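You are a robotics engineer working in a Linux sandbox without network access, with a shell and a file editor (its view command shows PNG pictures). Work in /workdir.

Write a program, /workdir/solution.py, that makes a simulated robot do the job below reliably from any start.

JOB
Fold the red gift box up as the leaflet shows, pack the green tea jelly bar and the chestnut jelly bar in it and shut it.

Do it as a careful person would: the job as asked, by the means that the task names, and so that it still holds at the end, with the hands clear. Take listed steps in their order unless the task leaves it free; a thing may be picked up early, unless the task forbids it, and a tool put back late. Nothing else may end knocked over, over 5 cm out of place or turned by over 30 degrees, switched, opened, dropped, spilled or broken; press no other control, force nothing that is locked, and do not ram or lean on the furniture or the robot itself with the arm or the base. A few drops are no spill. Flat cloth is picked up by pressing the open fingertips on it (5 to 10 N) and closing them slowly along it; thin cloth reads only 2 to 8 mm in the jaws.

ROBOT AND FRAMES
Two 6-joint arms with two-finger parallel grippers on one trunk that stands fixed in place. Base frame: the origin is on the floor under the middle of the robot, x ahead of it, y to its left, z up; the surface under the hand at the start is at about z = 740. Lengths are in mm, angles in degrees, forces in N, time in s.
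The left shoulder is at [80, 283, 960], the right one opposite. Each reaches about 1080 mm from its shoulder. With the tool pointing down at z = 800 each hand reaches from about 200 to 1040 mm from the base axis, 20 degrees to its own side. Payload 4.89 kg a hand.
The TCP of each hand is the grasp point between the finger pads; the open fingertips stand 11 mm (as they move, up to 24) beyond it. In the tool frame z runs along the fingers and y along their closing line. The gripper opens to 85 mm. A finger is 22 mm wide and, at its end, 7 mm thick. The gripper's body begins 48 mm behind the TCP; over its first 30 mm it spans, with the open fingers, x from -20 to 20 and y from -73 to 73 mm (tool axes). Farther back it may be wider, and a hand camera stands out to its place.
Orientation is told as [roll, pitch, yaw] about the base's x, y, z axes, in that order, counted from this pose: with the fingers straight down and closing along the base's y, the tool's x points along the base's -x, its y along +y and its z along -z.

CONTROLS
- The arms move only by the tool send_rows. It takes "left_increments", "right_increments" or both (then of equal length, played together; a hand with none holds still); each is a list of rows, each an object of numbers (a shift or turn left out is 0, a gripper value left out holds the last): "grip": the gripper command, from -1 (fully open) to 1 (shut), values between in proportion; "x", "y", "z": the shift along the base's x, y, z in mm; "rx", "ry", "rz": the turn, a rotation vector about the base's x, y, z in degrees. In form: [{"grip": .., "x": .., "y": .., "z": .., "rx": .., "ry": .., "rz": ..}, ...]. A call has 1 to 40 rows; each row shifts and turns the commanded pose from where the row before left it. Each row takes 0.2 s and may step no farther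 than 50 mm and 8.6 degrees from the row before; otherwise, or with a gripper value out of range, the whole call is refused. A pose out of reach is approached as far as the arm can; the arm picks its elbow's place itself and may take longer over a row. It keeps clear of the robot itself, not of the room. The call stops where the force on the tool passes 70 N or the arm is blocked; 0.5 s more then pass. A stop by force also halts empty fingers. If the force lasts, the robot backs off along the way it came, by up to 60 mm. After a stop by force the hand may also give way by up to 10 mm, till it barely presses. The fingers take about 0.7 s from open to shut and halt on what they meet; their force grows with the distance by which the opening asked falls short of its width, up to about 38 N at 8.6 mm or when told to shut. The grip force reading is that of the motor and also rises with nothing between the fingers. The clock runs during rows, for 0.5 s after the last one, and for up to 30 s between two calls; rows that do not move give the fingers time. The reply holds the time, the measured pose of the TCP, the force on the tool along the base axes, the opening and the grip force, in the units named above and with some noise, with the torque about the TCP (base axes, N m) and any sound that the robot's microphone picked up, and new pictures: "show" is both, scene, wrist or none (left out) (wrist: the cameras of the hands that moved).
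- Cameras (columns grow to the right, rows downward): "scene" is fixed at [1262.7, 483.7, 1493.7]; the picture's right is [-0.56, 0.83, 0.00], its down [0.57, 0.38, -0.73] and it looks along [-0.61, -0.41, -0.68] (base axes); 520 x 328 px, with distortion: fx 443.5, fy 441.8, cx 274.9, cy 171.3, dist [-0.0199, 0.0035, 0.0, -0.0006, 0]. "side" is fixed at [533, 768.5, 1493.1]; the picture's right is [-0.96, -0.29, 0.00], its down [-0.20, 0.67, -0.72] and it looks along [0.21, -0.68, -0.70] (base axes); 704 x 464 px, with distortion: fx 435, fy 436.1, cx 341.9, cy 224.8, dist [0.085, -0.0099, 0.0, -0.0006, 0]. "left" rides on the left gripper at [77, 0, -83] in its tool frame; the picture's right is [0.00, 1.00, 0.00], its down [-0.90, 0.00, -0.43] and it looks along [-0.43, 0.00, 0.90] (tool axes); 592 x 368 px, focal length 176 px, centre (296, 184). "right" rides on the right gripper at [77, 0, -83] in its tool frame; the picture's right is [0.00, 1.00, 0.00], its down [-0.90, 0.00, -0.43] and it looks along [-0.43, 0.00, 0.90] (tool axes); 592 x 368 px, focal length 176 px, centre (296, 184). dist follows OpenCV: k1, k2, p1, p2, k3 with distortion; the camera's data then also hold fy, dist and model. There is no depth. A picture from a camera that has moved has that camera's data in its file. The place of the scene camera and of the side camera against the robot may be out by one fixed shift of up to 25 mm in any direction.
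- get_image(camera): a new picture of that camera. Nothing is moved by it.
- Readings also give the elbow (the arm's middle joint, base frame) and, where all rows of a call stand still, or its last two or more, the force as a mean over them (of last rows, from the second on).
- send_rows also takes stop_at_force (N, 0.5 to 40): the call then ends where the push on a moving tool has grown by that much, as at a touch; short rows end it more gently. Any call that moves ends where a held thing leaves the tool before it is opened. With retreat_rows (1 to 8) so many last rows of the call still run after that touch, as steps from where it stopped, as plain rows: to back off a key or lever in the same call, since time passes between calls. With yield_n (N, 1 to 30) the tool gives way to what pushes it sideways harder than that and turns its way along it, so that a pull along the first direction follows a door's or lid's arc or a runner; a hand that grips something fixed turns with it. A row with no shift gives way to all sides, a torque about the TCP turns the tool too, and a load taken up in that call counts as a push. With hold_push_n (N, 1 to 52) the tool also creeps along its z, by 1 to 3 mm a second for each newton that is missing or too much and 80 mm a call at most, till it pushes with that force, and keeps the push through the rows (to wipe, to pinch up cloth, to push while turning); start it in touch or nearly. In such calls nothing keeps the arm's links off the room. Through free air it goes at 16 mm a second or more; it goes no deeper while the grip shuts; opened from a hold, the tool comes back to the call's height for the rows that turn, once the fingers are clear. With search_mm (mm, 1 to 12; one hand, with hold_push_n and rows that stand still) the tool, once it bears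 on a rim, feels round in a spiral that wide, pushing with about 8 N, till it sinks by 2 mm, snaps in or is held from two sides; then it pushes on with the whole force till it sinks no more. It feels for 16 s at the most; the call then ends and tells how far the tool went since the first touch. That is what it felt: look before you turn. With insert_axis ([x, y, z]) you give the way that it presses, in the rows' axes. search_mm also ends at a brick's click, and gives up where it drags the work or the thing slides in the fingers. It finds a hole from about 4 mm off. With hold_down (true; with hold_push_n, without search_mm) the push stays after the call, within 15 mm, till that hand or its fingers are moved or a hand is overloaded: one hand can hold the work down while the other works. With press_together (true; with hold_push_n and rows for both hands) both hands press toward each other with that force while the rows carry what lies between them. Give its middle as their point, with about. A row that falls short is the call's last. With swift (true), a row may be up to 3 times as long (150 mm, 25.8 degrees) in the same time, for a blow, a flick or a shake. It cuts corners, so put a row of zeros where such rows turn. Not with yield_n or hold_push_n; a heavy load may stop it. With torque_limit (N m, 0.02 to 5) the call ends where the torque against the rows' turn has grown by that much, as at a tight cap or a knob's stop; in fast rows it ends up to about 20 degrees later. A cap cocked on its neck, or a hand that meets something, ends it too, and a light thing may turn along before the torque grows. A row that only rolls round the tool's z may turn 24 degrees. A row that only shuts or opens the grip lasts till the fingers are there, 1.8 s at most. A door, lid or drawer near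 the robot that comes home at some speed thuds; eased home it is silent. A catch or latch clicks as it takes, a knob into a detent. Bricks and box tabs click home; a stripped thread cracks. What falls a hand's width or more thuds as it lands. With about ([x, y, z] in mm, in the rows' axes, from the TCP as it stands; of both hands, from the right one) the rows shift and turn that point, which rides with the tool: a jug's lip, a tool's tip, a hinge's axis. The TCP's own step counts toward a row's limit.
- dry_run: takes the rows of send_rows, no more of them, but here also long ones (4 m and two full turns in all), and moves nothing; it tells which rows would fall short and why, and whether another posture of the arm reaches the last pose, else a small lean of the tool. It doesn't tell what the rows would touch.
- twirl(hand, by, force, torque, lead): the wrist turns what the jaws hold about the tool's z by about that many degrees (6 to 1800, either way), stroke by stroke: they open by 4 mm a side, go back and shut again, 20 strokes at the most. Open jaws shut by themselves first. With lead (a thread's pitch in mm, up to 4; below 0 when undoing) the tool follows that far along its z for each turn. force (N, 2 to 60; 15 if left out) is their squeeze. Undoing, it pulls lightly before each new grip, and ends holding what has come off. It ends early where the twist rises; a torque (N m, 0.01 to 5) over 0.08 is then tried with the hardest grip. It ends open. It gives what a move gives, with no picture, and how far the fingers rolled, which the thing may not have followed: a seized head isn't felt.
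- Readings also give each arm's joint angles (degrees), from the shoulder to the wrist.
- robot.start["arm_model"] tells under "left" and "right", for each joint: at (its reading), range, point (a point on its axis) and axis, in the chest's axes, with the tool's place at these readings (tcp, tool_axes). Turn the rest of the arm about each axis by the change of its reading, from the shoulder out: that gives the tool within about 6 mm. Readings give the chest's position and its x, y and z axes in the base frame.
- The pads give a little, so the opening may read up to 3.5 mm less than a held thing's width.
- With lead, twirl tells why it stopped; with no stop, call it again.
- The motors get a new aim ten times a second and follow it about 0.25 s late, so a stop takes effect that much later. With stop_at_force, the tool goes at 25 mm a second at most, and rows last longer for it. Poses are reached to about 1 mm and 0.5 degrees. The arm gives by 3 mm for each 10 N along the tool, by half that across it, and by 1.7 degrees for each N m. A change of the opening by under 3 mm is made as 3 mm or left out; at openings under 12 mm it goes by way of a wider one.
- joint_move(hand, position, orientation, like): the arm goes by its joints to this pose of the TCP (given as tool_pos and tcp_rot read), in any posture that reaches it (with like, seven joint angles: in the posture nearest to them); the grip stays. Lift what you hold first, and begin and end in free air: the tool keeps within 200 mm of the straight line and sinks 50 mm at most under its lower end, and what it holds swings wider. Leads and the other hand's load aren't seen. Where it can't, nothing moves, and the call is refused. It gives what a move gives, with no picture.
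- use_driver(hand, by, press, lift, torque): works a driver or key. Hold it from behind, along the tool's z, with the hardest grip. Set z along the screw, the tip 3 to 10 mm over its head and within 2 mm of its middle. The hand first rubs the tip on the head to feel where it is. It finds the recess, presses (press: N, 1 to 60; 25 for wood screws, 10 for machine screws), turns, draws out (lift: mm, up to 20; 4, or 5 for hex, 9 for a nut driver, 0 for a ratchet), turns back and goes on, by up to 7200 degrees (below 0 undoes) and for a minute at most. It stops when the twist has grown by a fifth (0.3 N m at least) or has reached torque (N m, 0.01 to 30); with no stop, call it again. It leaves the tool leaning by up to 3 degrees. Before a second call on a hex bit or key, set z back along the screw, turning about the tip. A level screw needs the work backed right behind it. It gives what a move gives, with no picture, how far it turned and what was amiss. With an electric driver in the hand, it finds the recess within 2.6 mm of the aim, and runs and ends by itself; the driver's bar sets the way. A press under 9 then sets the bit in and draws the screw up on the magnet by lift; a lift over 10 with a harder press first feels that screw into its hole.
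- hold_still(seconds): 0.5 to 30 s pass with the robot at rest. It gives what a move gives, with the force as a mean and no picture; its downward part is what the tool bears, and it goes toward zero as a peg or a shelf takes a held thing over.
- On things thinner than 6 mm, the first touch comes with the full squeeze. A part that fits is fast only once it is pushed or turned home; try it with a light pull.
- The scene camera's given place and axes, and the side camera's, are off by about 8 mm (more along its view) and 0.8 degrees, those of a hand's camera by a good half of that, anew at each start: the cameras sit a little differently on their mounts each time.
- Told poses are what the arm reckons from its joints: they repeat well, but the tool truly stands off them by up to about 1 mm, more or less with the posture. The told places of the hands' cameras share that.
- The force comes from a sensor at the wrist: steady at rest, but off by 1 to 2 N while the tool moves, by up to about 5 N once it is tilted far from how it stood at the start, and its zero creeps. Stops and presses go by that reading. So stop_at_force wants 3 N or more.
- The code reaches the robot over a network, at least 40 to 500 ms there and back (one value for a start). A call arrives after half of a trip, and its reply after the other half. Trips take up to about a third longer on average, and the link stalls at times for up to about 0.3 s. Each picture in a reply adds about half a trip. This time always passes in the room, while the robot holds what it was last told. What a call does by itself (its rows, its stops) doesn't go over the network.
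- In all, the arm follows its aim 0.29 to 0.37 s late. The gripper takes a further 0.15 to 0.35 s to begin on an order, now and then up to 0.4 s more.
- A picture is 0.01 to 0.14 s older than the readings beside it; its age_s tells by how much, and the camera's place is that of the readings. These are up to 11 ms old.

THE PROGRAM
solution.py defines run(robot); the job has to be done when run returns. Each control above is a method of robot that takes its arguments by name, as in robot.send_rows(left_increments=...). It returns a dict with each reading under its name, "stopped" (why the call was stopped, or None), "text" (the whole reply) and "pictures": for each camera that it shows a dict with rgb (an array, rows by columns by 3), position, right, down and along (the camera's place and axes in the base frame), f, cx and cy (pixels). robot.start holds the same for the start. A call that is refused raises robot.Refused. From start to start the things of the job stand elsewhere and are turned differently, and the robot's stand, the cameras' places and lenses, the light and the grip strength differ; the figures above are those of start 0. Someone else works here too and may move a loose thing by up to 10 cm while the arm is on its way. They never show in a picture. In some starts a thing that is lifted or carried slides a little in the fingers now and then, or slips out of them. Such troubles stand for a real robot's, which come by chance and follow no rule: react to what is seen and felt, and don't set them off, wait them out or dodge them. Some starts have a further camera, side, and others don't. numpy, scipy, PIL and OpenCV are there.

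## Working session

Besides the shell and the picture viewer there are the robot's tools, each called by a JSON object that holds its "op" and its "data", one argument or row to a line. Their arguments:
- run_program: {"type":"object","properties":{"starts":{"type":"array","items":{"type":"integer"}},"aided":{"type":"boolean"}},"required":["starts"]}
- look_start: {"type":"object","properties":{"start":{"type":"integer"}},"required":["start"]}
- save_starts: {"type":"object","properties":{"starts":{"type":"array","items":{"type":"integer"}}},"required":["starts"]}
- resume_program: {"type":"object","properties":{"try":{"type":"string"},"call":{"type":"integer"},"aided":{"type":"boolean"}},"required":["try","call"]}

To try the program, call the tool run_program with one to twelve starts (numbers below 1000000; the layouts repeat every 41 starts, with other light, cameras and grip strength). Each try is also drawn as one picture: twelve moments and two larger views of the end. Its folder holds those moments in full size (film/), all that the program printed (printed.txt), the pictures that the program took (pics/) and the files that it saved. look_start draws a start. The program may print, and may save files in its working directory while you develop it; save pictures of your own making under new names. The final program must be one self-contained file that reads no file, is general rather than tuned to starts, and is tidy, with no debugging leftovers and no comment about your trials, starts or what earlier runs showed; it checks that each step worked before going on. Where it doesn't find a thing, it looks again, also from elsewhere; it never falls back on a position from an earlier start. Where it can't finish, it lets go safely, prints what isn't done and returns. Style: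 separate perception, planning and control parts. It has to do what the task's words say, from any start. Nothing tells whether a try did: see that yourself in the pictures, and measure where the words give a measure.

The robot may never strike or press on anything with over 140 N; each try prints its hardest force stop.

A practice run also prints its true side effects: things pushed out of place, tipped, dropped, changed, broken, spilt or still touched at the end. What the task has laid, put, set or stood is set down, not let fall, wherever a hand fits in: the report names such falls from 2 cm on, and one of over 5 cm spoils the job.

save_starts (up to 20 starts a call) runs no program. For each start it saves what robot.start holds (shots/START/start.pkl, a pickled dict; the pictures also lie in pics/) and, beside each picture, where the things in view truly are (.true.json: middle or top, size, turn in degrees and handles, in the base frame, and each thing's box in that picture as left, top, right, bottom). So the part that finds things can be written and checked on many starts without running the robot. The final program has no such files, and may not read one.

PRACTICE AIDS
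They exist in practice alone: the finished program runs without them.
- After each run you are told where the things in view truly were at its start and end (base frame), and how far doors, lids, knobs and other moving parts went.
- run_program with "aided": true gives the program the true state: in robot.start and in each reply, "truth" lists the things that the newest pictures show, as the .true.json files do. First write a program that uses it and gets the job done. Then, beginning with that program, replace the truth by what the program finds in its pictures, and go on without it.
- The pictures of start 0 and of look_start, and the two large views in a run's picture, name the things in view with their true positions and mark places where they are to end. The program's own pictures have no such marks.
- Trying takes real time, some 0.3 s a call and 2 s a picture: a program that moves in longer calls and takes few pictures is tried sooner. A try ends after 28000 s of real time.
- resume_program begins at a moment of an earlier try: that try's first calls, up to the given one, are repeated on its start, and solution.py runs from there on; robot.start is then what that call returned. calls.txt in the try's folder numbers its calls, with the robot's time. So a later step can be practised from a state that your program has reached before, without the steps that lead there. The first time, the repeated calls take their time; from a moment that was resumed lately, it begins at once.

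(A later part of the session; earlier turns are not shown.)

```bash
cd /workdir; cat src/60_job.py; cat dev/dbg.py dev/mk.sh dev/build.sh
```

```text
# ======================================================================================
# The job: each step is done, looked at, and done again if it did not work.
# ======================================================================================

TRIES = 3


class Job:
    def __init__(self, robot):
        self.hands, self.eyes = Hands(robot), Eyes(ROUGH_TABLE_HEIGHT)
        self.table = self.places = self.box = None
        self.folds, self.bars = {}, {}

    def steps(self):
        return [
            ("find the box and the bars", self.survey),
            ("lay the blank square to the robot", self.lay_out),
            ("fold the left side up", lambda: self.fold_side(-1)),
            ("fold the right side up", lambda: self.fold_side(1)),
            ("fold the left ears in", lambda: self.fold_ears(-1)),
            ("fold the right ears in", lambda: self.fold_ears(1)),
            ("fold the front wall over and lock its tabs", self.fold_front),
            ("crease the left wing", lambda: self.fold_wing(-1)),
            ("crease the right wing", lambda: self.fold_wing(1)),
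            ("crease the flap", self.fold_flap),
            ("fold the back wall up", self.fold_back),
            ("pack the " + BARS[-1][0], lambda: self.pack(-1)),
            ("pack the " + BARS[1][0], lambda: self.pack(1)),
            ("shut the lid", self.shut),
        ]

    # ---- looking

    def view_from(self, poses):
        paths = {HAND[side]: [pose] for side, pose in poses.items()}
        self.hands.move_both(paths, settle=True)
        return self.hands.pictures(paths)

    def overview(self, x=None, y=220):
        x = self.table.near + 270 if x is None else x
        return self.view_from({side: overview_pose(side, x, self.eyes.height, y) for side in HAND})

    def other_views(self):
        """Pictures of the whole table, from one place after another."""
        for ahead, y in ((270, 220), (170, 330), (380, 300)):
            yield self.overview(self.table.near + ahead, y)

    def find_anywhere(self, views):
        middle = (700, 0) if self.table is None else (self.table.near + 280, 0)
        yaws = np.arange(-180, 180, 4) if not self.folds else SQUARE + np.arange(-60, 61, 4)
        return self.eyes.search(views, box_parts(self.folds), "red", middle, 360, yaws)

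    def look(self, sides=HAND, unsure=()):
        """Finds the box anew, with the angles of the folds named."""
        middle = self.box.to_base((0, 20 if self.folds.get("back wall") else 55, 0))
        middle[0] = min(middle[0], self.places.tray.origin[0] + 100) if self.places else middle[0]
        views = self.view_from({side: look_pose(side, middle) for side in sides})
        found = self.eyes.box(views, self.box, self.folds, unsure)
        if found is None and len(sides) == 2:
            for views in self.other_views():
                found = self.find_anywhere(views)
                found = found and self.eyes.box(views, found, self.folds, unsure)
                if found:
                    break
        if found is None:
            raise Failed("the box is not to be seen as it should be")
        self.box = found

    def find_bar(self, side, views=None):
        """Finds a bar anywhere on the table."""
        def on_table(points):
            return self.table.room(points) > 10

        middle = (self.table.near + 320, -side * 200)
        bar = views and self.eyes.bar(views, BARS[side][1], middle, 400, on_table)
        others = self.other_views()
        while not bar:
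            views = next(others, None)
            if views is None:
                raise Failed(f"the {BARS[side][0]} is not to be seen")
            bar = self.eyes.bar(views, BARS[side][1], middle, 400, on_table)
        self.bars[side] = bar

    def survey(self):
        """Maps the table, feels its height, and learns from the flat blank how the cameras sit."""
        hands, eyes = self.hands, self.eyes
        hands.move_both({hand: [(vec(*here[:2], eyes.height + 390), axes)] for hand, (here, axes) in hands.aim.items()})
        for stations in (((470, 220), (700, 220)), ((420, 330), (600, 150), (780, 300)), ((520, 160), (660, 360))):
            far = [view for x, y in stations for view in self.overview(x, y)]
            blank = self.find_anywhere(far)
            blank = blank and eyes.calibrate(far, blank)
            if not blank:
                continue
            self.table = eyes.table(far, blank)
            middle = blank.to_base((0, 55, 0))
            middle[:2] = min(middle[0], self.table.near + 300), np.clip(middle[1], -80, 80)
            near = self.view_from({side: look_pose(side, middle) for side in HAND})
            blank = eyes.calibrate(far + near, blank)
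            if blank and self.feel_table(blank):
                self.box = eyes.calibrate(far + near, blank, felt=True)
                if self.box:
                    self.table = eyes.table(far, self.box)
                    self.places = Places(self.table, eyes.height)
                    return
        raise Failed("the flat box is not to be seen")

    def feel_table(self, blank):
        """Touches the mat beside the blank's middle; tells whether it was at about the height seen."""
        hands, eyes = self.hands, self.eyes
        spots = map_cells(vec(self.table.near + 200, 0, eyes.height), 200)[::3, ::3].reshape(-1, 3)
        beyond = np.abs(blank.from_base(spots)[:, :2] - (0, 0)) - (60, 40)
        spot = spots[np.argmin(np.maximum(beyond, 0).sum(1) + 0.01 * np.linalg.norm(spots - blank.origin, axis=1))]
        side = -1 if spot[1] > 0 else 1
        above = [Frame(spot, SQUARE).pose((0, 0, z), outward(side), TIP, 0) for z in (120, 40)]
        hands.move_both({HAND[side]: above, HAND[-side]: [overview_pose(-side, 550, eyes.height, 420)]}, settle=True)
        hands.shift(HAND[side], -26 * UP, step=5.0, stop_at_force=4)
        met = hands.touch(HAND[side], -30 * UP)
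        felt = hands.point(HAND[side], TIP)[2] - CARD
        hands.move(HAND[side], above[:1], settle=True)
        if met and abs(felt - eyes.height) < 14:
            eyes.height = felt
            return True
        return False

    # ---- trying again

    def back_off(self):
        """Loosens the jaws and takes both hands up."""
        hands, paths = self.hands, {}
        for hand in HAND.values():
            here, axes = hands.aim[hand] = hands.pose(hand)
            gap = hands.gap(hand) + (12 if hands.reply[hand + "_grip_force"] > 5 else 0)
            paths[hand] = [(here, axes, gap)] * 4 + [(vec(*here[:2], max(here[2], self.eyes.height + 190)), axes)]
        hands.move_both(paths, step=25, settle=True)

    def until(self, done, action, check, tries=TRIES):
        for _ in range(tries):
            if done():
                return
            try:
                action()
            except Failed as trouble:
                print("Backing off:", trouble)
                self.back_off()
            check()
        if not done():
            raise Failed("it did not work in several tries")

    def fold(self, action, wanted, along=None):
        """Does a fold till it shows; wanted holds (least, expected, most) for each angle."""
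        def done():
            return all(least <= self.folds.get(name, 0) <= most for name, (least, _, most) in wanted.items())

        def check():
            expected = {**{name: angles[1] for name, angles in wanted.items()}, **(along or {})}
            self.folds.update(expected)
            self.look(unsure=list(expected))
        self.until(done, action, check)

    # ---- laying the blank out

    def lay_out(self):
        def in_the_way():
            frames = sweep(self.box, self.places.tray, self.table)
            return [side for side, bar in self.bars.items()
                    if leeway(bar.to_base(bar_parts()[0]), frames, self.places).min() < 12]

        def done():
            goal = self.places.tray
            return (abs(wrap(self.box.yaw - goal.yaw)) < 2.5 and np.linalg.norm(self.box.origin - goal.origin) < 25
                    and not in_the_way())

        def action():
            frames, blocking = sweep(self.box, self.places.tray, self.table), in_the_way()
            for side in blocking:
                self.park(side, parking_place(side, self.bars[side], frames, self.places, self.table))
            if not blocking:
                self.slide_blank(frames)

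        def check():
            for views in self.other_views():
                found = self.find_anywhere(views)
                found = found and self.eyes.box(views, found, {})
                if found:
                    self.box = found
                    for side in BARS:
                        self.find_bar(side, views)
                    return
            raise Failed("the flat box is not to be seen")

        check()
        self.until(done, action, check, tries=8)
        self.look()

    def stand_aside(self, side):
        return [overview_pose(side, self.table.near + 150, self.eyes.height - 40, 460)]

    def slide_blank(self, frames):
        """Presses the open fingertips on the blank, which then slides over the mat with them."""
        hands = self.hands
        side, path = sweep_path(frames)
        hand, (start, axes, gap) = HAND[side], path[0]
        hands.move_both({hand: [(start + 250 * UP, axes, gap), (start + 150 * UP, axes, gap)],
                         HAND[-side]: self.stand_aside(-side)}, settle=True)
        found = self.eyes.box(hands.pictures([hand]), self.box, {})
        if found is None or np.linalg.norm(found.origin - self.box.origin) > 10:
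            raise Failed("the blank is not where it was")
        hands.move(hand, [(start + 8 * UP, axes)])
        if not hands.touch(hand, -14 * UP):
            raise Failed("the fingers met no card")
        hands.push(hand, -UP, 12, rest=4)
        sink = (hands.aim[hand][0] - start)[2] * UP
        hands.move(hand, [(there + sink, axes) for there, axes, _ in path], step=20, turn_step=5, rest=1)
        hands.shift(hand, 150 * UP)

    # ---- bars

    def pick(self, side):
        """Grips a bar across its width, after a look from right above it; gives its frame as gripped."""
        hands, hand = self.hands, HAND[side]
        bar = as_gripped(side, self.bars[side])
        hands.move(hand, [bar_pose(bar, 170, 85)])
        for _ in range(TRIES):
            seen = self.eyes.bar(self.view_from({side: bar_pose(bar, 70, 85)}), BARS[side][1], bar.origin, 130)
            if seen is None:
                raise Failed(f"the {BARS[side][0]} is not where it was")
            before, bar = bar, as_gripped(side, seen)
            if np.linalg.norm(bar.origin - before.origin) < 12:
                break
        hands.move(hand, [bar_pose(bar, 60, 72), bar_pose(bar, 26, 72)], rest=1)
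        if hands.move(hand, [bar_pose(bar, 0)], step=5, stop_at_force=8):
            raise Failed(f"the fingers came down on something at the {BARS[side][0]}")
        hands.move(hand, [bar_pose(bar, 0, 48)], rest=5)
        self.check_grip(hand)
        return bar

    def check_grip(self, hand):
        if not (48.5 < self.hands.gap(hand) < 57 and self.hands.reply[hand + "_grip_force"] > 5):
            raise Failed("the bar is not in the jaws")

    def carry(self, hand, path, place, height):
        """Carries the bar to above a place and sets it down; if it will not go down, takes it back."""
        hands, start = self.hands, self.hands.aim[hand]
        hands.move(hand, path, step=30, rest=1, restarts=0)
        self.check_grip(hand)
        if height > 12 and hands.move(hand, [bar_pose(place, 10)], step=5, stop_at_force=5, restarts=0):
            if hands.pose(hand)[0][2] > bar_pose(place, 30)[0][2]:
                hands.move(hand, path[::-1], step=30, rest=1, restarts=0)
                self.set_down(hand, start)
                raise Failed("the bar met the box's wall")
        self.set_down(hand, bar_pose(place, 0))

    def set_down(self, hand, pose):
        hands = self.hands
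        hands.move(hand, [(pose[0] - 5 * UP, pose[1])], step=2, stop_at_force=3, restarts=0)
        hands.move(hand, [(*hands.aim[hand], 58)], rest=3)
        hands.shift(hand, 110 * UP, step=25)

    def park(self, side, place):
        bar = self.pick(side)
        self.carry(HAND[side], [bar_pose(bar, 12), bar_pose(place, 12)], place, 12)

    def packed(self, side):
        """Tells whether a bar lies on the box's floor, clear of the flap and the wings."""
        corners = self.box.from_base(self.bars[side].to_base(bar_parts()[0]))
        return (side * corners[:, 0]).min() > 0 and np.all(np.abs(corners[:, :2] - (0, 2)) < (80, 57))

    def pack(self, side):
        hands, hand = self.hands, HAND[side]

        def action():
            self.look()
            bar = self.pick(side)
            self.carry(hand, carry_path(bar, self.box, side), bar_slot(self.box, side), 66)

        def check():
            slot = bar_slot(self.box, side)
            hands.move(hand, [bar_pose(slot, 190, 85)])
            views = self.view_from({side: bar_pose(slot, 130, 85)})
            self.box = self.eyes.box(views, self.box, self.folds) or self.box
            bar = self.eyes.bar(views, BARS[side][1], slot.origin, 70)
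            if bar:
                self.bars[side] = bar
            else:
                self.find_bar(side)

        self.until(lambda: self.packed(side), action, check, tries=5)

    # ---- folding

    def hold(self, side, spot, place, lean=(0.36, 0)):
        """One hand presses the box down at a spot and slides it to its place; the other takes a last look."""
        hands, hand = self.hands, HAND[side]
        axes, spot = tool_axes(side * RIGHT, vec(side * lean[0], lean[1], 1)), vec(*spot, 0)
        hands.move(hand, [self.box.pose(spot + z * UP, axes, TIP, 0) for z in (140, 75)], rest=1)
        self.look([-side])
        hands.move(hand, [self.box.pose(spot + z * UP, axes, TIP) for z in (75, 13)])
        if not hands.touch(hand, -16 * UP, 4):
            raise Failed("the fingers met no card")
        way = (place.origin - self.box.origin) * (1, 1, 0)
        if np.linalg.norm(way) > 6:
            hands.push(hand, -UP, 14, rest=4)
            here, axes = hands.aim[hand]
            hands.move(hand, [(here + way * (1 + 1.5 / np.linalg.norm(way)), axes)] * 2 + [(here + way, axes)], step=20)
            self.box = Frame(self.box.origin + way, self.box.yaw)
        hands.press(hand, 24)
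        self.look([-side])
        if np.linalg.norm((self.box.from_base(hands.point(hand, TIP)) - spot)[:2]) > 12:
            raise Failed("the box is not held where it should be")

    def let_go(self, side):
        self.hands.shift(HAND[side], 125 * UP)

    def flick(self, hand, panel, top=40):
        """Feels for the table and the panel's edge, then lifts the edge."""
        hands = self.hands

        def fingertip():
            return self.box.from_base(hands.point(hand, panel.lead)) - panel.edge

        hands.move(hand, [panel.at(5, 110), panel.at(5, 7)], settle=True)
        on_table = hands.move(hand, [panel.at(5, -4)], step=2, stop_at_force=3)
        panel.edge[2] += fingertip()[2] if on_table else 0
        sink = 2 if on_table else 4
        hands.move(hand, [panel.at(5, -sink)])
        for reach in (3, 5.5, 8, 10.5):
            hands.move(hand, [panel.at(-reach, -sink)], step=3, rest=1)
            if hands.force(hand) @ self.box.axes @ panel.out > 7:
                panel.edge += (fingertip() @ panel.out + 0.6) * panel.out
                hands.move(hand, panel.flick(top), settle=True)
                return
        raise Failed("the fingers met no edge")

    def raise_panel(self, side, name, panel, peak):
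        if self.folds.get(name, 0) < 10:
            self.flick(HAND[side], panel)
        else:
            self.hands.move(HAND[side], [panel.at(8, 110), panel.at(8, 6)], settle=True)
        self.hands.move(HAND[side], panel.fold(peak))
        self.let_go(-side)

    def fold_side(self, side):
        name = HAND[side] + " side"

        def action():
            self.hold(-side, (-side * 25, 0), self.places.tray)
            self.raise_panel(side, name, Panel(self.box, (side * 143, 0), side * RIGHT, 52), 180)
        self.fold(action, {name: (75, 86, 100)}, {f"{HAND[side]} {end} ear": -38 for end in ("front", "back")})

    def fold_ears(self, side):
        ears = {1: HAND[side] + " back ear", -1: HAND[side] + " front ear"}

        def action():
            self.hold(-side, (-side * 25, 0), self.box)
            for end, name in ears.items():
                if self.folds[name] < 80:
                    self.hands.move(HAND[side], ear_path(self.box, side, end, 86))
            self.let_go(-side)
        self.fold(action, {name: (80, 92, 106) for name in ears.values()}, {HAND[side] + " side": 86})

    def fold_front(self):
        hands = self.hands

        def action():
            self.hold(-1, (0, 45), self.places.tray, lean=(0.3, 0.27))
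            box, panel = self.box, Panel(self.box, (0, -172), -BACK, 53)
            hands.move("right", [box.pose((70, -170, 130), panel.axes, TIP)])
            if self.folds.get("inner wall", 0) < 10:
                self.flick("right", panel, top=50)
            for path, step in zip(front_paths(box, panel.edge[1]), (45, 12, 45)):
                hands.move("right", path, step=step)
            hands.move("right", straddle_path(box, [(-73, -28, 52), (-65.5, -27, 45), (-65.5, -35, 35)]), step=6)
            here, axes = hands.aim["left"]
            hands.move("left", [(here + 95 * UP, axes), ridge_pose(box, 110, 20)], settle=True)
            hands.move("right", straddle_path(box, [(-65.5, -44, 28), (-65.5, -52, 23), (-65.5, -58, 21)]), step=6)
            hands.move("left", [ridge_pose(box, 100), ridge_pose(box, 64)], settle=True)
            hands.clicks = 0
            for height in (54, 51, 48, 46, 44):
                hands.move("left", [ridge_pose(box, height)], step=3, rest=2)
                if hands.clicks >= 2 or hands.force("left")[2] > 32:
                    break
            hands.move("left", [ridge_pose(box, 120)])
            hands.move("right", straddle_path(box, [(-75, -45, 21), (-75, -45, 21), (-75, -45, 120)]))

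        self.fold(action, {"front wall": (84, 90, 96), "wall top": (70, 87, 110), "inner wall": (75, 92, 110)},
                  {f"{hand} side": 89 for hand in HAND.values()})
        self.folds.update({f"{hand} front ear": 90 for hand in HAND.values()})

    def fold_wing(self, side):
        name = HAND[side] + " wing"

        def action():
            self.hold(-side, (-side * 25, 180), self.places.lid)
            self.raise_panel(side, name, Panel(self.box, (side * 133.5, 194), side * RIGHT, 46), 171)
        self.fold(action, {name: (80, 92, 105)})

    def fold_flap(self):
        def action():
            self.hold(-1, (-25, 180), self.places.lid)
            panel = Panel(self.box, (20, 283.5), BACK, 44.8)
            self.hands.move("right", [self.box.pose((110, 280, 140), panel.axes, TIP)])
            self.raise_panel(1, "flap", panel, 120)
            self.hands.shift("right", self.box.axes @ vec(100, 0, 60))
        self.fold(action, {"flap": (45, 62, 90)})

    def fold_back(self):
        hands = self.hands

        def action():
            self.hold(-1, (-25, 0), self.places.lid, lean=(0.36, -0.2))
            box, start = self.box, self.folds.get("back wall", 0)
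            hands.move("right", [wing_pose(box, start, 26, 110), wing_pose(box, start, 26, 50)], settle=True)
            hands.move("right", [wing_pose(box, start, gap) for gap in (26, 12, 0)], step=20, rest=3)
            hands.move("right", [wing_pose(box, wall, 0) for wall in (*np.arange(start, 90, 5), *range(90, 44, -5))]
                       + [wing_pose(box, 45, 24)] * 4 + [wing_pose(box, 45, 24, 70)], settle=True)
            hands.shift("right", box.axes @ vec(60, -40, 30))
            way = (self.places.shut.origin - box.origin) * (1, 1, 0)
            if np.linalg.norm(way) > 20:
                hands.shift("left", way, step=20)
                self.box = Frame(box.origin + way, box.yaw)
            self.let_go(-1)
        self.fold(action, {"back wall": (28, 40, 75)}, {"lid": 0})

    def shut(self):
        hands = self.hands

        def action():
            self.look()
            box = self.box
            start = lid_pose(box, 30, 10, x=130)
            hands.move("right", [(start[0] + 130 * UP, *start[1:]), start], settle=True)
            hands.move("right", [lid_pose(box, wall, 10) for wall in range(30, 91, 5)], step=20)
            hands.move("right", [lid_pose(box, 90, lid) for lid in range(14, 59, 4)], step=12)
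            hands.move("left", [tuck_pose(box, 58, 50, off=70), tuck_pose(box, 58, 50, off=10)], settle=True)
            hands.move("left", [tuck_pose(box, 58, flap) for flap in range(50, 117, 11)])
            stages = [(61, 116, 30), (64, 116, 30), (67, 116, 30), (70, 116, 30), (73, 114, 24), (76, 108, 18)]
            hands.move_both({"right": [lid_pose(box, 90, stage[0]) for stage in stages],
                             "left": [tuck_pose(box, *stage) for stage in stages]})
            hands.move("left", [tuck_pose(box, 76, 108, 18, off=15), box.pose((-90, -90, 150), outward(-1, 20), TIP)])
            if hands.move("right", [lid_pose(box, 90, lid) for lid in (80, 84, 88, 91)], step=3, rest=1, stop_at_force=8):
                print("The lid met something on its way down.")
            hands.shift("right", 90 * UP, step=15)

        self.fold(action, {"back wall": (84, 89, 95), "lid": (85, 91, 98), "flap": (75, 88, 105)})
        self.overview()


# ---- development only
import pickle,zlib,base64,time
np.set_printoptions(suppress=True,precision=1,linewidth=200)
SH={'left front ear':'LF','right front ear':'RF','left back ear':'LB','right back ear':'RB','left side':'LS','right side':'RS','front wall':'FW','wall top':'WT','inner wall':'IW','back wall':'BW','lid':'LID','flap':'FL','left wing':'LW','right wing':'RW'}
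TRUTH={}
LOG=open('log.txt','w')
def take(r):
    t=r.get('truth') or []
    if isinstance(t,dict): t=t.get('things',[])
    for x in t: TRUTH[x['name'].replace('red gift box ','').replace('lid wing','wing').replace('lid flap','flap')]=x
class Spy:
    def __init__(s,robot,n=0): s.r=robot; s.start=robot.start; s.Refused=robot.Refused; s.n=n; s.t=0; take(robot.start)
    def __getattr__(s,name):
        f=getattr(s.r,name)
        def call(**kw):
            r=f(**kw); s.n+=1; take(r); s.t=r.get('clock',s.t)
            if name=='send_rows':
                line=f"{s.n} t={r['clock']}"
                for h in ('left','right'):
                    if h+'_increments' in kw: line+=f" {h[0]}[{len(kw[h+'_increments'])}] {r[h+'_tool_pos']} F{r[h+'_wrist_force']} g{r[h+'_finger_gap']}/{r[h+'_grip_force']}"
                    else: line+=f" ({h[0]} F{r[h+'_wrist_force']})"
                extra=[l for l in r['text'].split('\n') if not l.startswith(('left_','right_','clock','chest','truth')) and 'joints allow' not in l and l.strip()]
                LOG.write(line+' '+' | '.join(extra)[:260]+'\n'); LOG.flush()
            else:
                LOG.write(f"{s.n} {name} {kw if len(str(kw))<80 else ''}\n")
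                if name=='get_image': s.pic[kw['camera']]=(s.n,r['pictures'][kw['camera']])
            return r
        return call
    pic={}
def dev_run(robot,state=None,first=0,last=99,call=0):
    spy=Spy(robot,call); job=Job(spy)
    if state:
        d=pickle.loads(zlib.decompress(base64.b64decode(state)))
        job.eyes.height,job.eyes.mounts,job.folds=d['height'],d['mounts'],d['folds']
        job.box=Frame(*d['box']); job.bars={k:Frame(*v) for k,v in d['bars'].items()}
        job.table=Table(d['corner'],d['free']); job.places=Places(job.table,job.eyes.height)
    box0,bar0=job.eyes.box,job.eyes.bar
    def box(views,frame,folds,unsure=()):
        before=dict(folds); r=box0(views,frame,folds,unsure); b=TRUTH.get('red gift box')
        pickle.dump(dict(pics={v.hand:spy.pic[v.hand][1] for v in views},frame=(frame.origin,frame.yaw),folds=before,unsure=list(unsure),height=job.eyes.height,mounts=job.eyes.mounts,truth=dict(TRUTH)),open(f'look{spy.n:03d}.pkl','wb'))
        line=f"  look{spy.n} "+('none' if r is None else f"{r.origin[:2]} {r.yaw:.1f} a={job.eyes.agreement:.2f}")
        if r and b: line+=f" err{r.origin[:2]-b['centre'][:2]} {wrap(r.yaw-b['yaw']):.1f}"
        line+=' '+' '.join(f"{SH[k]}={folds.get(k,0):.0f}"+(f"/{TRUTH[k]['now']:.0f}" if k in TRUTH else '') for k in unsure)
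        LOG.write(line+'\n'); return r
    def bar(views,colour,*a):
        r=bar0(views,colour,*a); b=TRUTH.get({c:n for n,c in BARS.values()}[colour])
        LOG.write(f"  bar{spy.n} {colour} "+('none' if r is None else f"{r.origin[:2]} {r.yaw:.1f} a={job.eyes.agreement:.2f}")+(f" err{r.origin[:2]-b['centre'][:2]} {wrap(r.yaw-b['yaw'],180):.1f}" if r and b else '')+'\n'); return r
    job.eyes.box,job.eyes.bar=box,bar
    for i,(what,step) in enumerate(job.steps()):
        if not first<=i<=last: continue
        LOG.write(f"== {i} {what} after call {spy.n} t={spy.t}\n")
        if i:
            d=dict(height=job.eyes.height,mounts=job.eyes.mounts,folds=job.folds,box=(job.box.origin,job.box.yaw),bars={k:(v.origin,v.yaw) for k,v in job.bars.items()},corner=job.table.corner,free=job.table.clearance>0)
            open(f'state{i}.txt','w').write(f"{spy.n} "+base64.b64encode(zlib.compress(pickle.dumps(d))).decode())
        try: step()
        except Failed as e:
            print('FAILED',i,what,e,'call',spy.n); LOG.write(f'FAILED {e}\n'); break
        if i==0: LOG.write(f"  height {job.eyes.height:.1f} near {job.table.near} places {job.places.tray.origin} {job.places.lid.origin} {job.places.shut.origin} {job.eyes.mounts}\n")
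    LOG.close()
#!/bin/bash
# mk.sh [last]  |  mk.sh RUN first [last]
cd /workdir
if [ $# -ge 2 ]; then read n st < runs/$1/state$2.txt; echo "resume $1 at call $n"
printf 'def run(robot):\n    dev_run(robot,"%s",%s,%s,%s)\n' "$st" $2 ${3:-99} $n | dev/build.sh
else printf 'def run(robot):\n    dev_run(robot,last=%s)\n' ${1:-99} | dev/build.sh; fi
#!/bin/bash
cd /workdir; cat src/*.py dev/dbg.py - > solution.py; python3 -m py_compile solution.py
```

```bash
cd /workdir; sed -n 28,60p runs/038_start31/log.txt | cut -c1-260; cat src/30_sight.py
```

```text
21 t=33.0 l[3] [770.0, 239.3, 794.3] F[0.1, -0.2, 0.2] g72.5/0.1 (r F[-0.2, 0.3, 0.5]) 
22 t=35.0 l[6] [770.1, 239.1, 768.4] F[-0.2, -0.1, 0.0] g72.5/0.1 (r F[-0.2, 0.4, 0.4]) 
23 t=37.3 l[6] [770.2, 239.1, 768.6] F[-0.1, -0.8, 0.4] g52.2/19.1 (r F[-0.3, 0.3, 0.4]) 
24 t=41.4 l[17] [788.5, 392.2, 780.5] F[-0.1, -0.7, -2.0] g52.2/18.5 (r F[-0.2, 0.7, 0.1]) 
25 t=43.8 l[9] [788.1, 392.1, 768.8] F[0.3, -0.1, 0.5] g52.2/19.0 (r F[-0.3, 0.3, 0.5]) stopped in row 9 (left hand): the force on the tool changed by as much as was asked; the commanded pose now lies on the row's line, as far along as the tool got
26 t=45.7 l[4] [788.1, 392.1, 768.8] F[0.1, -0.3, 0.0] g58.5/0.1 (r F[-0.2, 0.0, 0.4]) 
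27 t=47.4 l[5] [788.1, 392.1, 878.4] F[-0.1, 0.3, -0.8] g58.5/0.0 (r F[0.3, 0.7, 0.3]) 
28 t=50.1 l[10] [625.6, 219.8, 1129.7] F[-0.4, -0.1, 0.5] g85.1/0.0 r[10] [625.8, -219.6, 1130.1] F[0.6, -0.2, 0.1] g85.1/0.1 
29 get_image {'camera': 'left'}
30 get_image {'camera': 'right'}
  look30 [681.4  48.4] 47.1 a=0.99 err[-0.6  0.4] 0.1 
  bar30 green [788.6 394.9] -89.9 a=0.93 err[0.6 1.9] 0.1
  bar30 yellow [ 749.4 -274.9] -180.6 a=0.77 err[ 2.4 -0.9] 1.4
31 t=54.3 l[12] [602.4, -36.7, 902.3] F[-0.2, 0.0, -0.1] g85.1/0.1 r[12] [506.1, -460.4, 1090.0] F[0.5, -0.1, 0.0] g85.1/0.0 
32 get_image {'camera': 'left'}
  look32 [680.3  48. ] 47.0 a=0.92 err[-1.7  0. ] 0.0 
33 t=56.1 l[4] [600.9, -37.7, 760.7] F[0.1, -0.3, 0.1] g85.1/0.1 (r F[0.1, -0.7, 0.8]) 
34 t=58.1 l[7] [600.8, -37.5, 752.4] F[0.0, 0.8, 0.5] g85.1/0.4 (r F[0.1, -0.1, 0.9]) stopped in row 7 (left hand): the force on the tool changed by as much as was asked; the commanded pose now lies on the row's line, as far along as the tool got
35 t=59.6 l[4] [601.1, -37.8, 752.0] F[-2.8, 2.1, 10.8] g85.5/0.6 (r F[0.0, 0.0, 0.3]) 
36 t=68.3 l[40] [589.5, 115.8, 751.8] F[-4.5, -1.9, 11.6] g85.8/1.7 (r F[0.4, -0.3, 0.8]) 
37 t=69.9 l[4] [589.8, 117.1, 896.6] F[-0.3, 0.0, 0.3] g85.1/0.2 (r F[0.3, -0.5, 0.0]) 
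38 t=73.2 l[13] [626.8, 220.7, 1128.0] F[-0.5, -0.4, -0.7] g85.1/0.1 r[13] [625.6, -220.3, 1129.9] F[0.4, -0.7, 0.6] g85.1/0.0 
39 get_image {'camera': 'left'}
40 get_image {'camera': 'right'}
  look40 [644.1  38.9] -38.4 a=0.98 err[-0.9 -0.1] 0.6 
  bar40 green [788.8 394.9] -89.6 a=0.93 err[0.8 1.9] 0.4
  bar40 yellow [ 749.1 -274.8] -180.6 a=0.77 err[ 2.1 -0.8] 1.4
41 t=77.3 l[10] [551.7, 111.4, 902.2] F[-0.7, -0.3, 0.1] g85.1/0.0 r[10] [505.9, -459.5, 1089.6] F[0.0, -0.3, -0.2] g85.1/0.0 
42 get_image {'camera': 'left'}
  look42 [643.9  39.4] -38.5 a=0.92 err[-1.1  0.4] 0.5 
43 t=79.1 l[4] [553.0, 111.1, 761.0] F[-0.2, -0.4, 0.7] g85.1/0.2 (r F[0.4, -0.4, 0.6]) 
44 t=81.0 l[7] [552.7, 111.6, 752.4] F[0.1, 0.0, 0.9] g85.1/0.1 (r F[0.3, -0.3, 0.5]) stopped in row 6 (left hand): the force on the tool changed by as much as was asked; the commanded pose now lies on the row's line, as far along as the tool got
45 t=82.5 l[4] [552.7, 111.6, 752.1] F[-2.5, 1.3, 11.0] g85.5/0.6 (r F[0.6, -0.2, 0.5]) 


# ======================================================================================
# Perception: the known shapes are fitted to the outlines that the hand cameras see.
# ======================================================================================

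class View:
    """One picture of a hand's camera, sorted by colour."""

    def __init__(self, hand, picture):
        self.hand = hand
        self.position = vec(*picture["position"])
        self.axes = np.stack([picture[key] for key in ("right", "down", "along")], 1)
        self.focal, self.middle = picture["f"], vec(picture["cx"], picture["cy"]) - 0.5
        self.rgb = np.asarray(picture["rgb"], np.float32)
        red, green, blue = cv2.split(cv2.GaussianBlur(self.rgb, (0, 0), 0.7))
        total = red + green + blue + 30
        blueness = (blue - red) / total
        self.masks = {
            "red": ((red - 2 * green + blue) / total > 0.08) & (blueness < -0.12),
            "green": ((green - red) / total > 0.03) & ((green - blue) / total > 0.06),
            "yellow": ((green - blue) / total > 0.13) & (red > green) & (red < 2 * green - blue),
            "mat": (blueness > 0.045) & (blue > green) & (total > 110),
        }

    def camera(self, mount):
        """Place and axes, with the mount's error (a shift and a small turn) taken out."""
        return (self.position + self.axes @ mount[:3],
                self.axes @ Rotation.from_rotvec(mount[3:], degrees=True).as_matrix())

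    def project(self, points, mount):
        position, axes = self.camera(mount)
        seen = (points - position) @ axes
        return self.middle + self.focal * seen[..., :2] / np.maximum(seen[..., 2:], 10.0)

    def votes(self, colour):
        """For each pixel: 1 where it shows that colour, -1 where it shows what the thing would hide."""
        behind = self.masks["mat"] if colour == "red" else self.masks["mat"] | self.masks["red"]
        return self.masks[colour].astype(np.float32) - behind


def sample(image, pixels):
    pixels = pixels.astype(np.float32)
    return cv2.remap(image, pixels[..., 0], pixels[..., 1], cv2.INTER_LINEAR)


def paint(shape, outlines):
    """A mask of the convex hulls of the outlines, given as (column, row)."""
    mask = np.zeros(shape, np.uint8)
    for outline in outlines:
        cv2.fillConvexPoly(mask, cv2.convexHull(np.round(16 * outline).astype(np.int32)), 1, shift=4)
    return mask


def outline_marks(view, outlines, colour, reach):
    """Looks for the thing's edge across its expected outline.

    Gives for each edge point found the corners it lies between, how far between them, the outline's
    normal and the point itself; and at how many places the outline was looked for.
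    """
    covered = paint(view.rgb.shape[:2], outlines).astype(np.float32)
    ends, shares, normals, first = [], [], [], 0
    for outline in outlines:
        hull = cv2.convexHull(outline.astype(np.float32), returnPoints=False)[:, 0]
        for a, b in zip(hull, np.roll(hull, -1)):
            along = outline[b] - outline[a]
            length = np.linalg.norm(along)
            if 5 < length < 1000:
                for share in np.linspace(2.5 / length, 1 - 2.5 / length, int(length / 3)):
                    ends.append((first + a, first + b))
                    shares.append([share])
                    normals.append(vec(along[1], -along[0]) / length)
        first += len(outline)
    ends, shares = np.array(ends, int).reshape(-1, 2), np.reshape(shares, (-1, 1))
    normals, corners = np.reshape(normals, (-1, 2)), np.concatenate(outlines)
    points = corners[ends[:, 0]] * (1 - shares) + corners[ends[:, 1]] * shares
    free = np.all((points > 4) & (points < vec(*covered.shape[::-1]) - 5), 1)
    if not free.any():
        return ends[free], shares[free], normals[free], points[free], 0
    free &= sample(covered, points[:, None] + normals[:, None] * vec(1.8, 3, 5)[:, None]).max(1) < 0.5
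    ends, shares, normals, points = ends[free], shares[free], normals[free], points[free]
    if not free.any():
        return ends, shares, normals, points, 0

    steps = np.arange(-reach - 2.5, reach + 2.6, 0.5)
    lines = points[:, None] + normals[:, None] * steps[:, None]
    votes = sample(view.votes(colour), lines)
    tint = sample(view.rgb @ TINTS[colour].astype(np.float32), lines)
    inner, outer = slice(None, -10), slice(10, None)
    drop = (tint[:, 3:-7] - tint[:, 7:-3]) * (votes[:, inner] > 0.5) * (votes[:, outer] < -0.5)
    best = np.argmax(drop * (1 - 0.4 * np.abs(steps[5:-5]) / reach), 1)
    found = drop[np.arange(len(best)), best] > 10
    edge = np.take_along_axis(tint, best[:, None] + np.arange(11), 1)
    inside = np.clip((edge - edge[:, -1:]) / np.maximum(edge[:, :1] - edge[:, -1:], 1), 0, 1)
    offsets = steps[best] + 0.5 * (inside.sum(1) - 0.5)
    marks = ends, shares, normals, points + normals * offsets[:, None]
    return (*(values[found] for values in marks), int(np.count_nonzero(np.any(votes, 1))))


TINTS = {"red": vec(1, 0, -1), "green": vec(-0.5, 1, -0.5), "yellow": vec(0, 1, -1)}
CELL = 4.0                              # of the maps of the table top


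def map_cells(middle, reach):
    """A square of points on the table top, rows along x and columns along y."""
    steps = np.arange(-int(reach / CELL), int(reach / CELL) + 1) * CELL
    return middle + np.stack([*np.meshgrid(steps, steps, indexing="ij"), np.zeros((len(steps),) * 2)], -1)


class Eyes:
    """Finds the table, the box and the bars; knows the table's height and how the cameras sit."""

    def __init__(self, table_height):
        self.height = table_height
        self.mounts = {hand: np.zeros(6) for hand in HAND.values()}

    def _mapped(self, view, image, cells):
        return sample(image.astype(np.float32), view.project(cells, self.mounts[view.hand]))

    def _outlines(self, view, parts, frame):
        return [view.project(frame.to_base(part), self.mounts[view.hand]) for part in parts]

    def search(self, views, parts, colour, middle, reach, yaws, within=None):
        """The frame, up to `reach` from the middle, whose shape covers most of that colour."""
        middle, shapes = vec(*middle[:2], self.height), {}
        for view in views:
            camera = view.camera(self.mounts[view.hand])[0] - middle
            for yaw in yaws:
                turned = [part @ turn(yaw).T for part in parts]
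                shapes[view, yaw] = [(camera + (part - camera) * camera[2] / (camera[2] - part[:, 2:]))[:, 1::-1] / CELL
                                     for part in turned]
        half = min(150, int(max(np.abs(outline).max() for shape in shapes.values() for outline in shape)) + 1)
        cells = map_cells(middle, reach + half * CELL)
        maps = {view: self._mapped(view, view.votes(colour), cells) for view in views}
        places = cells[half:-half, half:-half]
        best = 0.0, None
        for yaw in yaws:
            stencils = {view: paint((2 * half + 1,) * 2, [outline + half for outline in shapes[view, yaw]])
                        for view in views}
            scores = sum(cv2.matchTemplate(maps[view], stencil.astype(np.float32), cv2.TM_CCORR)
                         for view, stencil in stencils.items())
            if within:
                scores = scores * within(places)
            if scores.max() > best[0]:
                best = scores.max(), Frame(places[np.unravel_index(scores.argmax(), scores.shape)], yaw)
        return best[1]

    def _fit(self, views, colour, model, values, spreads, reaches):
        """Adjusts the values of model(values) -> (parts in the base frame, mounts) to the edges seen.

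        Gives them with the share of the visible outline that agrees.
        """
        first, values, agreeing, tried = vec(*values), vec(*values), 0, 0
        for reach in reaches:
            parts, mounts = model(values)
            marks = [outline_marks(view, [view.project(part, mounts[view.hand]) for part in parts], colour, reach)
                     for view in views]

            def misses(trial):
                parts, mounts = model(trial)
                corners, gaps = np.concatenate(parts), []
                for view, (ends, shares, normals, points, _) in zip(views, marks):
                    pixels = view.project(corners, mounts[view.hand])
                    expected = pixels[ends[:, 0]] * (1 - shares) + pixels[ends[:, 1]] * shares
                    gaps.append(np.sum((expected - points) * normals, 1))
                return np.concatenate(gaps)

            gaps = misses(values)
            slopes = np.stack([(misses(values + 0.05 * unit) - gaps) / 0.05 for unit in np.eye(len(values))], 1)
            step, stiffness = np.zeros(len(values)), 1 / vec(*spreads) ** 2
            for _ in range(8):
                weights = 1 / (1 + ((gaps + slopes @ step) * 6 / reach) ** 2)
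                step = -np.linalg.solve(slopes.T @ (slopes * weights[:, None]) + np.diag(stiffness),
                                        slopes.T @ (gaps * weights) + stiffness * (values - first))
            values = values + step
            agreeing, tried = np.count_nonzero(np.abs(gaps + slopes @ step) < 1.2), sum(m[-1] for m in marks)
        return values, agreeing / max(tried, 25)

    def calibrate(self, views, frame, felt=False):
        """Learns the cameras' mounts and, unless it was felt, the table's height from the flat blank."""
        flat = box_parts({})

        def model(values):
            placed = Frame((*values[:2], values[3]), values[2])
            return [placed.to_base(part) for part in flat], dict(zip(HAND.values(), values[4:].reshape(2, 6)))

        values = [*frame.origin[:2], frame.yaw, self.height, *np.concatenate(list(self.mounts.values()))]
        spreads = [100, 100, 30, 0.01 if felt else 20] + 2 * [3, 3, 3, 0.4, 0.4, 0.4]
        values, agreement = self._fit(views, "red", model, values, spreads, (12, 8, 5, 3, 3))
        if agreement < 0.5:
            return None
        self.height, self.mounts = values[3], model(values)[1]
        return Frame((*values[:2], self.height), values[2])

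    def refine(self, views, shape, colour, frame, folds, loose=()):
        """Fits the frame and the folds named; gives None where the outline does not agree."""
        def model(values):
            placed = Frame((*values[:2], self.height), values[2])
            return [placed.to_base(part) for part in shape({**folds, **dict(zip(loose, values[3:]))})], self.mounts

        values = [*frame.origin[:2], frame.yaw] + [folds.get(name, 0.0) for name in loose]
        values, agreement = self._fit(views, colour, model, values, [30, 30, 10] + [2] * len(loose), (8, 5, 3, 3))
        self.agreement = agreement
        if agreement < 0.45:
            return None
        folds.update(zip(loose, values[3:]))
        return Frame((*values[:2], self.height), values[2])

    def _likeliest_angle(self, views, frame, folds, name):
        """Tries a fold at all angles; keeps the expected one unless the pictures speak against it."""
        expected, votes = folds.get(name, 0.0), [view.votes("red") for view in views]

        def score(angle):
            parts = box_parts({**folds, name: angle})
            return sum(float(np.sum(vote * paint(vote.shape, self._outlines(view, parts, frame))))
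                       for view, vote in zip(views, votes)) - 1.5 * abs(angle - expected)
        return max([expected, *range(-50 if "ear" in name else 0, 131, 10)], key=score)

    def box(self, views, frame, folds, unsure=()):
        """Finds the box near where it was; corrects the angles in `folds` that are named as unsure."""
        for reach, yaws in ((24, range(-6, 7, 3)), (140, range(-45, 46, 3))):
            found = self.search(views, box_parts(folds), "red", frame.origin, reach, frame.yaw + vec(*yaws))
            if found is None:
                continue
            angles = dict(folds)
            found = self.refine(views, box_parts, "red", found, angles) or found
            for name in unsure:
                angles[name] = self._likeliest_angle(views, found, angles, name)
            found = self.refine(views, box_parts, "red", found, angles, unsure)
            if found and (self.agreement > 0.7 or reach > 100):
                folds.update(angles)
                return found
        return None

    def bar(self, views, colour, middle, reach, within=None):
        yaws = np.arange(-180, 0, 7.5)
        found = self.search(views, bar_parts(), colour, middle, reach, yaws, within)
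        found = found and self.search(views, bar_parts(), colour, found.origin, 24, yaws, within)
        return found and self.refine(views, bar_parts, colour, found, {})

    def table(self, views, blank):
        """Maps the free part of the table top: the mat, and what lies flat or small on it."""
        middle = vec(700, 0, self.height)
        cells = map_cells(middle, 720)
        mat = np.max([self._mapped(view, view.masks["mat"], cells) for view in views], 0) > 0.5
        mat = ndimage.binary_opening(mat, iterations=2)
        free = mat | (paint(mat.shape, [(blank.to_base(part) - cells[0, 0])[:, 1::-1] / CELL
                                        for part in box_parts({})]) > 0)
        labels, _ = ndimage.label(ndimage.binary_closing(free, iterations=2))
        free = labels == np.bincount(labels[labels > 0], minlength=1).argmax()
        free = ndimage.binary_fill_holes(ndimage.binary_closing(free, np.ones((13, 13))))
        return Table(cells[0, 0], free)


class Table:
    """Where on the table top there is room."""

    def __init__(self, corner, free):
        self.corner = corner
        self.clearance = CELL * ndimage.distance_transform_edt(np.pad(free, 1))[1:-1, 1:-1]
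        starts = free.argmax(0)
        first = int(np.median(starts[free.any(0)]))
        self.near = corner[0] + CELL * first
        beyond = ~free[first + 40:]
        self.ends = np.where(free[first + 40], self.near + CELL * (39 + beyond.argmax(0)), np.inf)

    def _index(self, values, axis):
        return np.clip(np.round((values - self.corner[axis]) / CELL).astype(int), 0, len(self.ends) - 1)

    def room(self, points):
        """How far points lie from the table's edge and from what stands on it."""
        return self.clearance[self._index(points[..., 0], 0), self._index(points[..., 1], 1)]

    def far(self, ys):
        """How far along x the table is free at each y."""
        return self.ends[self._index(ys, 1)]
```

```bash
cd /workdir; grep -v '^[0-9]' runs/038_start31/log.txt | cut -c1-200 | grep -v bar; sed -n '60,200p' runs/038_start31/log.txt | grep -E 'l\[(1[0-9]|[2-4][0-9]|[5-9])\] .*g8[5-9]' | cut -c1-130; ls runs/038_start31 runs/038_start31/film; sed -n 30,40p runs/038_start31/calls.txt | cut -c1-300
```

```text
  height 740.0 near 356.0 places [590.   0. 740.] [539.   0. 740.] [560.   0. 740.] {'left': array([-3.5,  3.1, -0.8,  0.1,  0.3, -0.3]), 'right': array([-0.6,  1.2,  6.4, -0.3,  0.4, -0.2])}
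== 1 lay the blank square to the robot after call 14 t=21.5
  look17 [681.2  48.4] 47.1 a=0.95 err[-0.8  0.4] 0.1 
  look30 [681.4  48.4] 47.1 a=0.99 err[-0.6  0.4] 0.1 
  look32 [680.3  48. ] 47.0 a=0.92 err[-1.7  0. ] 0.0 
  look40 [644.1  38.9] -38.4 a=0.98 err[-0.9 -0.1] 0.6 
  look42 [643.9  39.4] -38.5 a=0.92 err[-1.1  0.4] 0.5 
  look50 [624.5  16.9] -66.2 a=0.94 err[-0.5 -0.1] -0.2 
  look52 [624.1  17.5] -66.3 a=0.93 err[-0.9  0.5] -0.3 
  look60 [602.    4.5] -82.9 a=0.95 err[-1.  -0.5] 0.1 
  look62 [602.    5.1] -83.0 a=0.93 err[-1.   0.1] 0.0 
  look70 [598.2   1.5] -86.4 a=0.93 err[-0.8 -0.5] 0.6 
  look72 [597.8   2. ] -86.5 a=0.93 err[-1.2 -0. ] 0.5 
  look80 [597.8   1.6] -86.4 a=0.94 err[-1.2 -0.4] 0.6 
  look82 [597.9   1.8] -86.5 a=0.92 err[-1.1 -0.2] 0.5 
  look90 [597.5   1.4] -86.6 a=0.93 err[-0.5 -0.6] 0.4 
  look92 [597.3   1.8] -86.7 a=0.91 err[-0.7 -0.2] 0.3 
  look100 [597.3   1.4] -86.8 a=0.94 err[-0.7 -0.6] 0.2 
FAILED it did not work in several tries
46 t=87.0 l[19] [590.0, 117.2, 751.5] F[-3.9, 0.0, 9.7] g85.8/1.9 (r F[0.8, -0.5, 0.8]) 
48 t=91.9 l[13] [626.5, 220.2, 1128.8] F[-0.3, 0.1, 0.0] g85.1/0.2 r[13] [626.6, -219.7, 1130.3] F[-0.8, -0.4, 0.3] g85.1/0.1 
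51 t=96.4 l[13] [577.6, 124.5, 902.2] F[-0.4, -0.4, 0.0] g85.1/0.2 r[13] [505.7, -459.6, 1089.5] F[0.3, 0.0, 0.0] g85.1/0.0 
54 t=100.2 l[7] [577.3, 123.5, 752.4] F[0.3, -0.1, 0.5] g85.1/0.2 (r F[0.1, -0.2, 0.1]) stopped in row 7 (left hand): the force on
56 t=104.8 l[12] [590.2, 117.3, 751.8] F[-2.7, -0.1, 9.5] g85.8/2.1 (r F[-0.1, 0.3, -0.2]) 
58 t=109.7 l[13] [626.2, 220.6, 1129.7] F[-0.4, -0.4, -0.4] g85.1/0.2 r[13] [626.2, -220.6, 1130.1] F[0.9, -0.5, -0.1] g85.1/0.0 
61 t=114.5 l[15] [587.4, 120.6, 902.9] F[-0.1, 0.0, -0.1] g85.1/0.1 r[15] [505.6, -459.5, 1089.8] F[-0.1, -0.1, 0.0] g85.1/0.1 
64 t=118.3 l[7] [587.1, 120.8, 752.5] F[-0.4, -0.3, 1.1] g85.1/0.6 (r F[0.2, -0.2, -0.2]) stopped in row 6 (left hand): the force 
66 t=122.2 l[8] [591.3, 117.0, 752.0] F[-2.5, 0.1, 10.5] g85.5/1.5 (r F[0.2, -0.5, -0.1]) 
68 t=127.0 l[13] [626.4, 220.7, 1128.6] F[-0.4, 0.1, -0.1] g85.1/0.2 r[13] [625.8, -219.9, 1130.0] F[0.1, -0.4, 0.2] g85.1/0.0 
71 t=132.1 l[16] [591.2, 118.1, 902.4] F[-0.2, 0.1, 0.2] g85.1/0.0 r[16] [506.0, -460.5, 1089.8] F[-0.3, -0.2, 0.2] g85.1/0.1 
74 t=135.7 l[7] [591.3, 118.6, 752.4] F[0.1, 0.1, 0.9] g85.1/0.3 (r F[-0.1, -0.2, 1.2]) stopped in row 6 (left hand): the force on
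76 t=139.4 l[7] [590.1, 117.0, 751.8] F[-1.0, 0.3, 9.6] g85.8/1.3 (r F[0.1, -0.2, 0.8]) 
78 t=144.2 l[13] [625.9, 220.8, 1128.9] F[-0.3, -0.7, -0.1] g85.1/0.0 r[13] [625.8, -219.0, 1129.5] F[-0.1, -0.3, 0.6] g85.1/0.1 
81 t=149.3 l[16] [590.5, 118.0, 901.8] F[0.2, -0.2, 0.0] g85.1/0.1 r[16] [505.9, -460.1, 1090.6] F[-0.3, 0.2, 0.4] g85.1/0.1 
84 t=153.1 l[7] [590.7, 118.1, 752.5] F[-0.3, 0.1, 1.0] g85.1/0.1 (r F[-0.5, 0.1, 0.1]) stopped in row 7 (left hand): the force on
86 t=156.8 l[7] [590.7, 117.0, 751.9] F[-0.6, -0.8, 11.6] g85.5/0.7 (r F[-0.4, 0.5, 0.0]) 
88 t=161.6 l[13] [626.6, 221.0, 1127.5] F[-0.1, -0.6, -0.5] g85.1/0.0 r[13] [626.4, -219.6, 1129.6] F[-0.6, -0.6, 0.3] g85.1/0.0 
91 t=166.8 l[16] [590.0, 118.3, 902.7] F[-0.1, -0.1, 0.2] g85.1/0.0 r[16] [505.8, -459.6, 1089.6] F[0.4, -0.3, -0.1] g85.1/0.1 
94 t=170.3 l[7] [590.5, 118.2, 752.5] F[0.0, -0.3, 0.5] g85.1/0.3 (r F[0.2, -0.6, -0.2]) stopped in row 6 (left hand): the force o
96 t=173.9 l[7] [591.0, 117.2, 752.1] F[-0.7, 0.7, 11.2] g85.5/1.3 (r F[0.5, -0.3, -0.1]) 
98 t=178.8 l[13] [626.5, 220.9, 1128.7] F[-0.1, -0.6, -0.2] g85.1/0.1 r[13] [626.2, -220.2, 1130.6] F[-0.4, -0.7, -0.1] g85.1/0.1 
runs/038_start31:
calls.txt
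film
film.png
log.txt
look017.pkl
look030.pkl
look032.pkl
look040.pkl
look042.pkl
look050.pkl
look052.pkl
look060.pkl
look062.pkl
look070.pkl
look072.pkl
look080.pkl
look082.pkl
look090.pkl
look092.pkl
look100.pkl
pics
printed.txt
solution.py
state1.txt

runs/038_start31/film:
00_0s.png
01_11s.png
02_32s.png
03_44s.png
04_56s.png
05_74s.png
06_92s.png
07_105s.png
08_122s.png
09_139s.png
10_167s.png
11_179s.png
30 50.4 s get_image
31 54.3 s send_rows
32 54.4 s get_image
33 56.1 s send_rows
34 58.1 s send_rows
35 59.6 s send_rows
36 68.3 s send_rows
37 69.9 s send_rows
38 73.2 s send_rows
39 73.3 s get_image
40 73.5 s get_image
```

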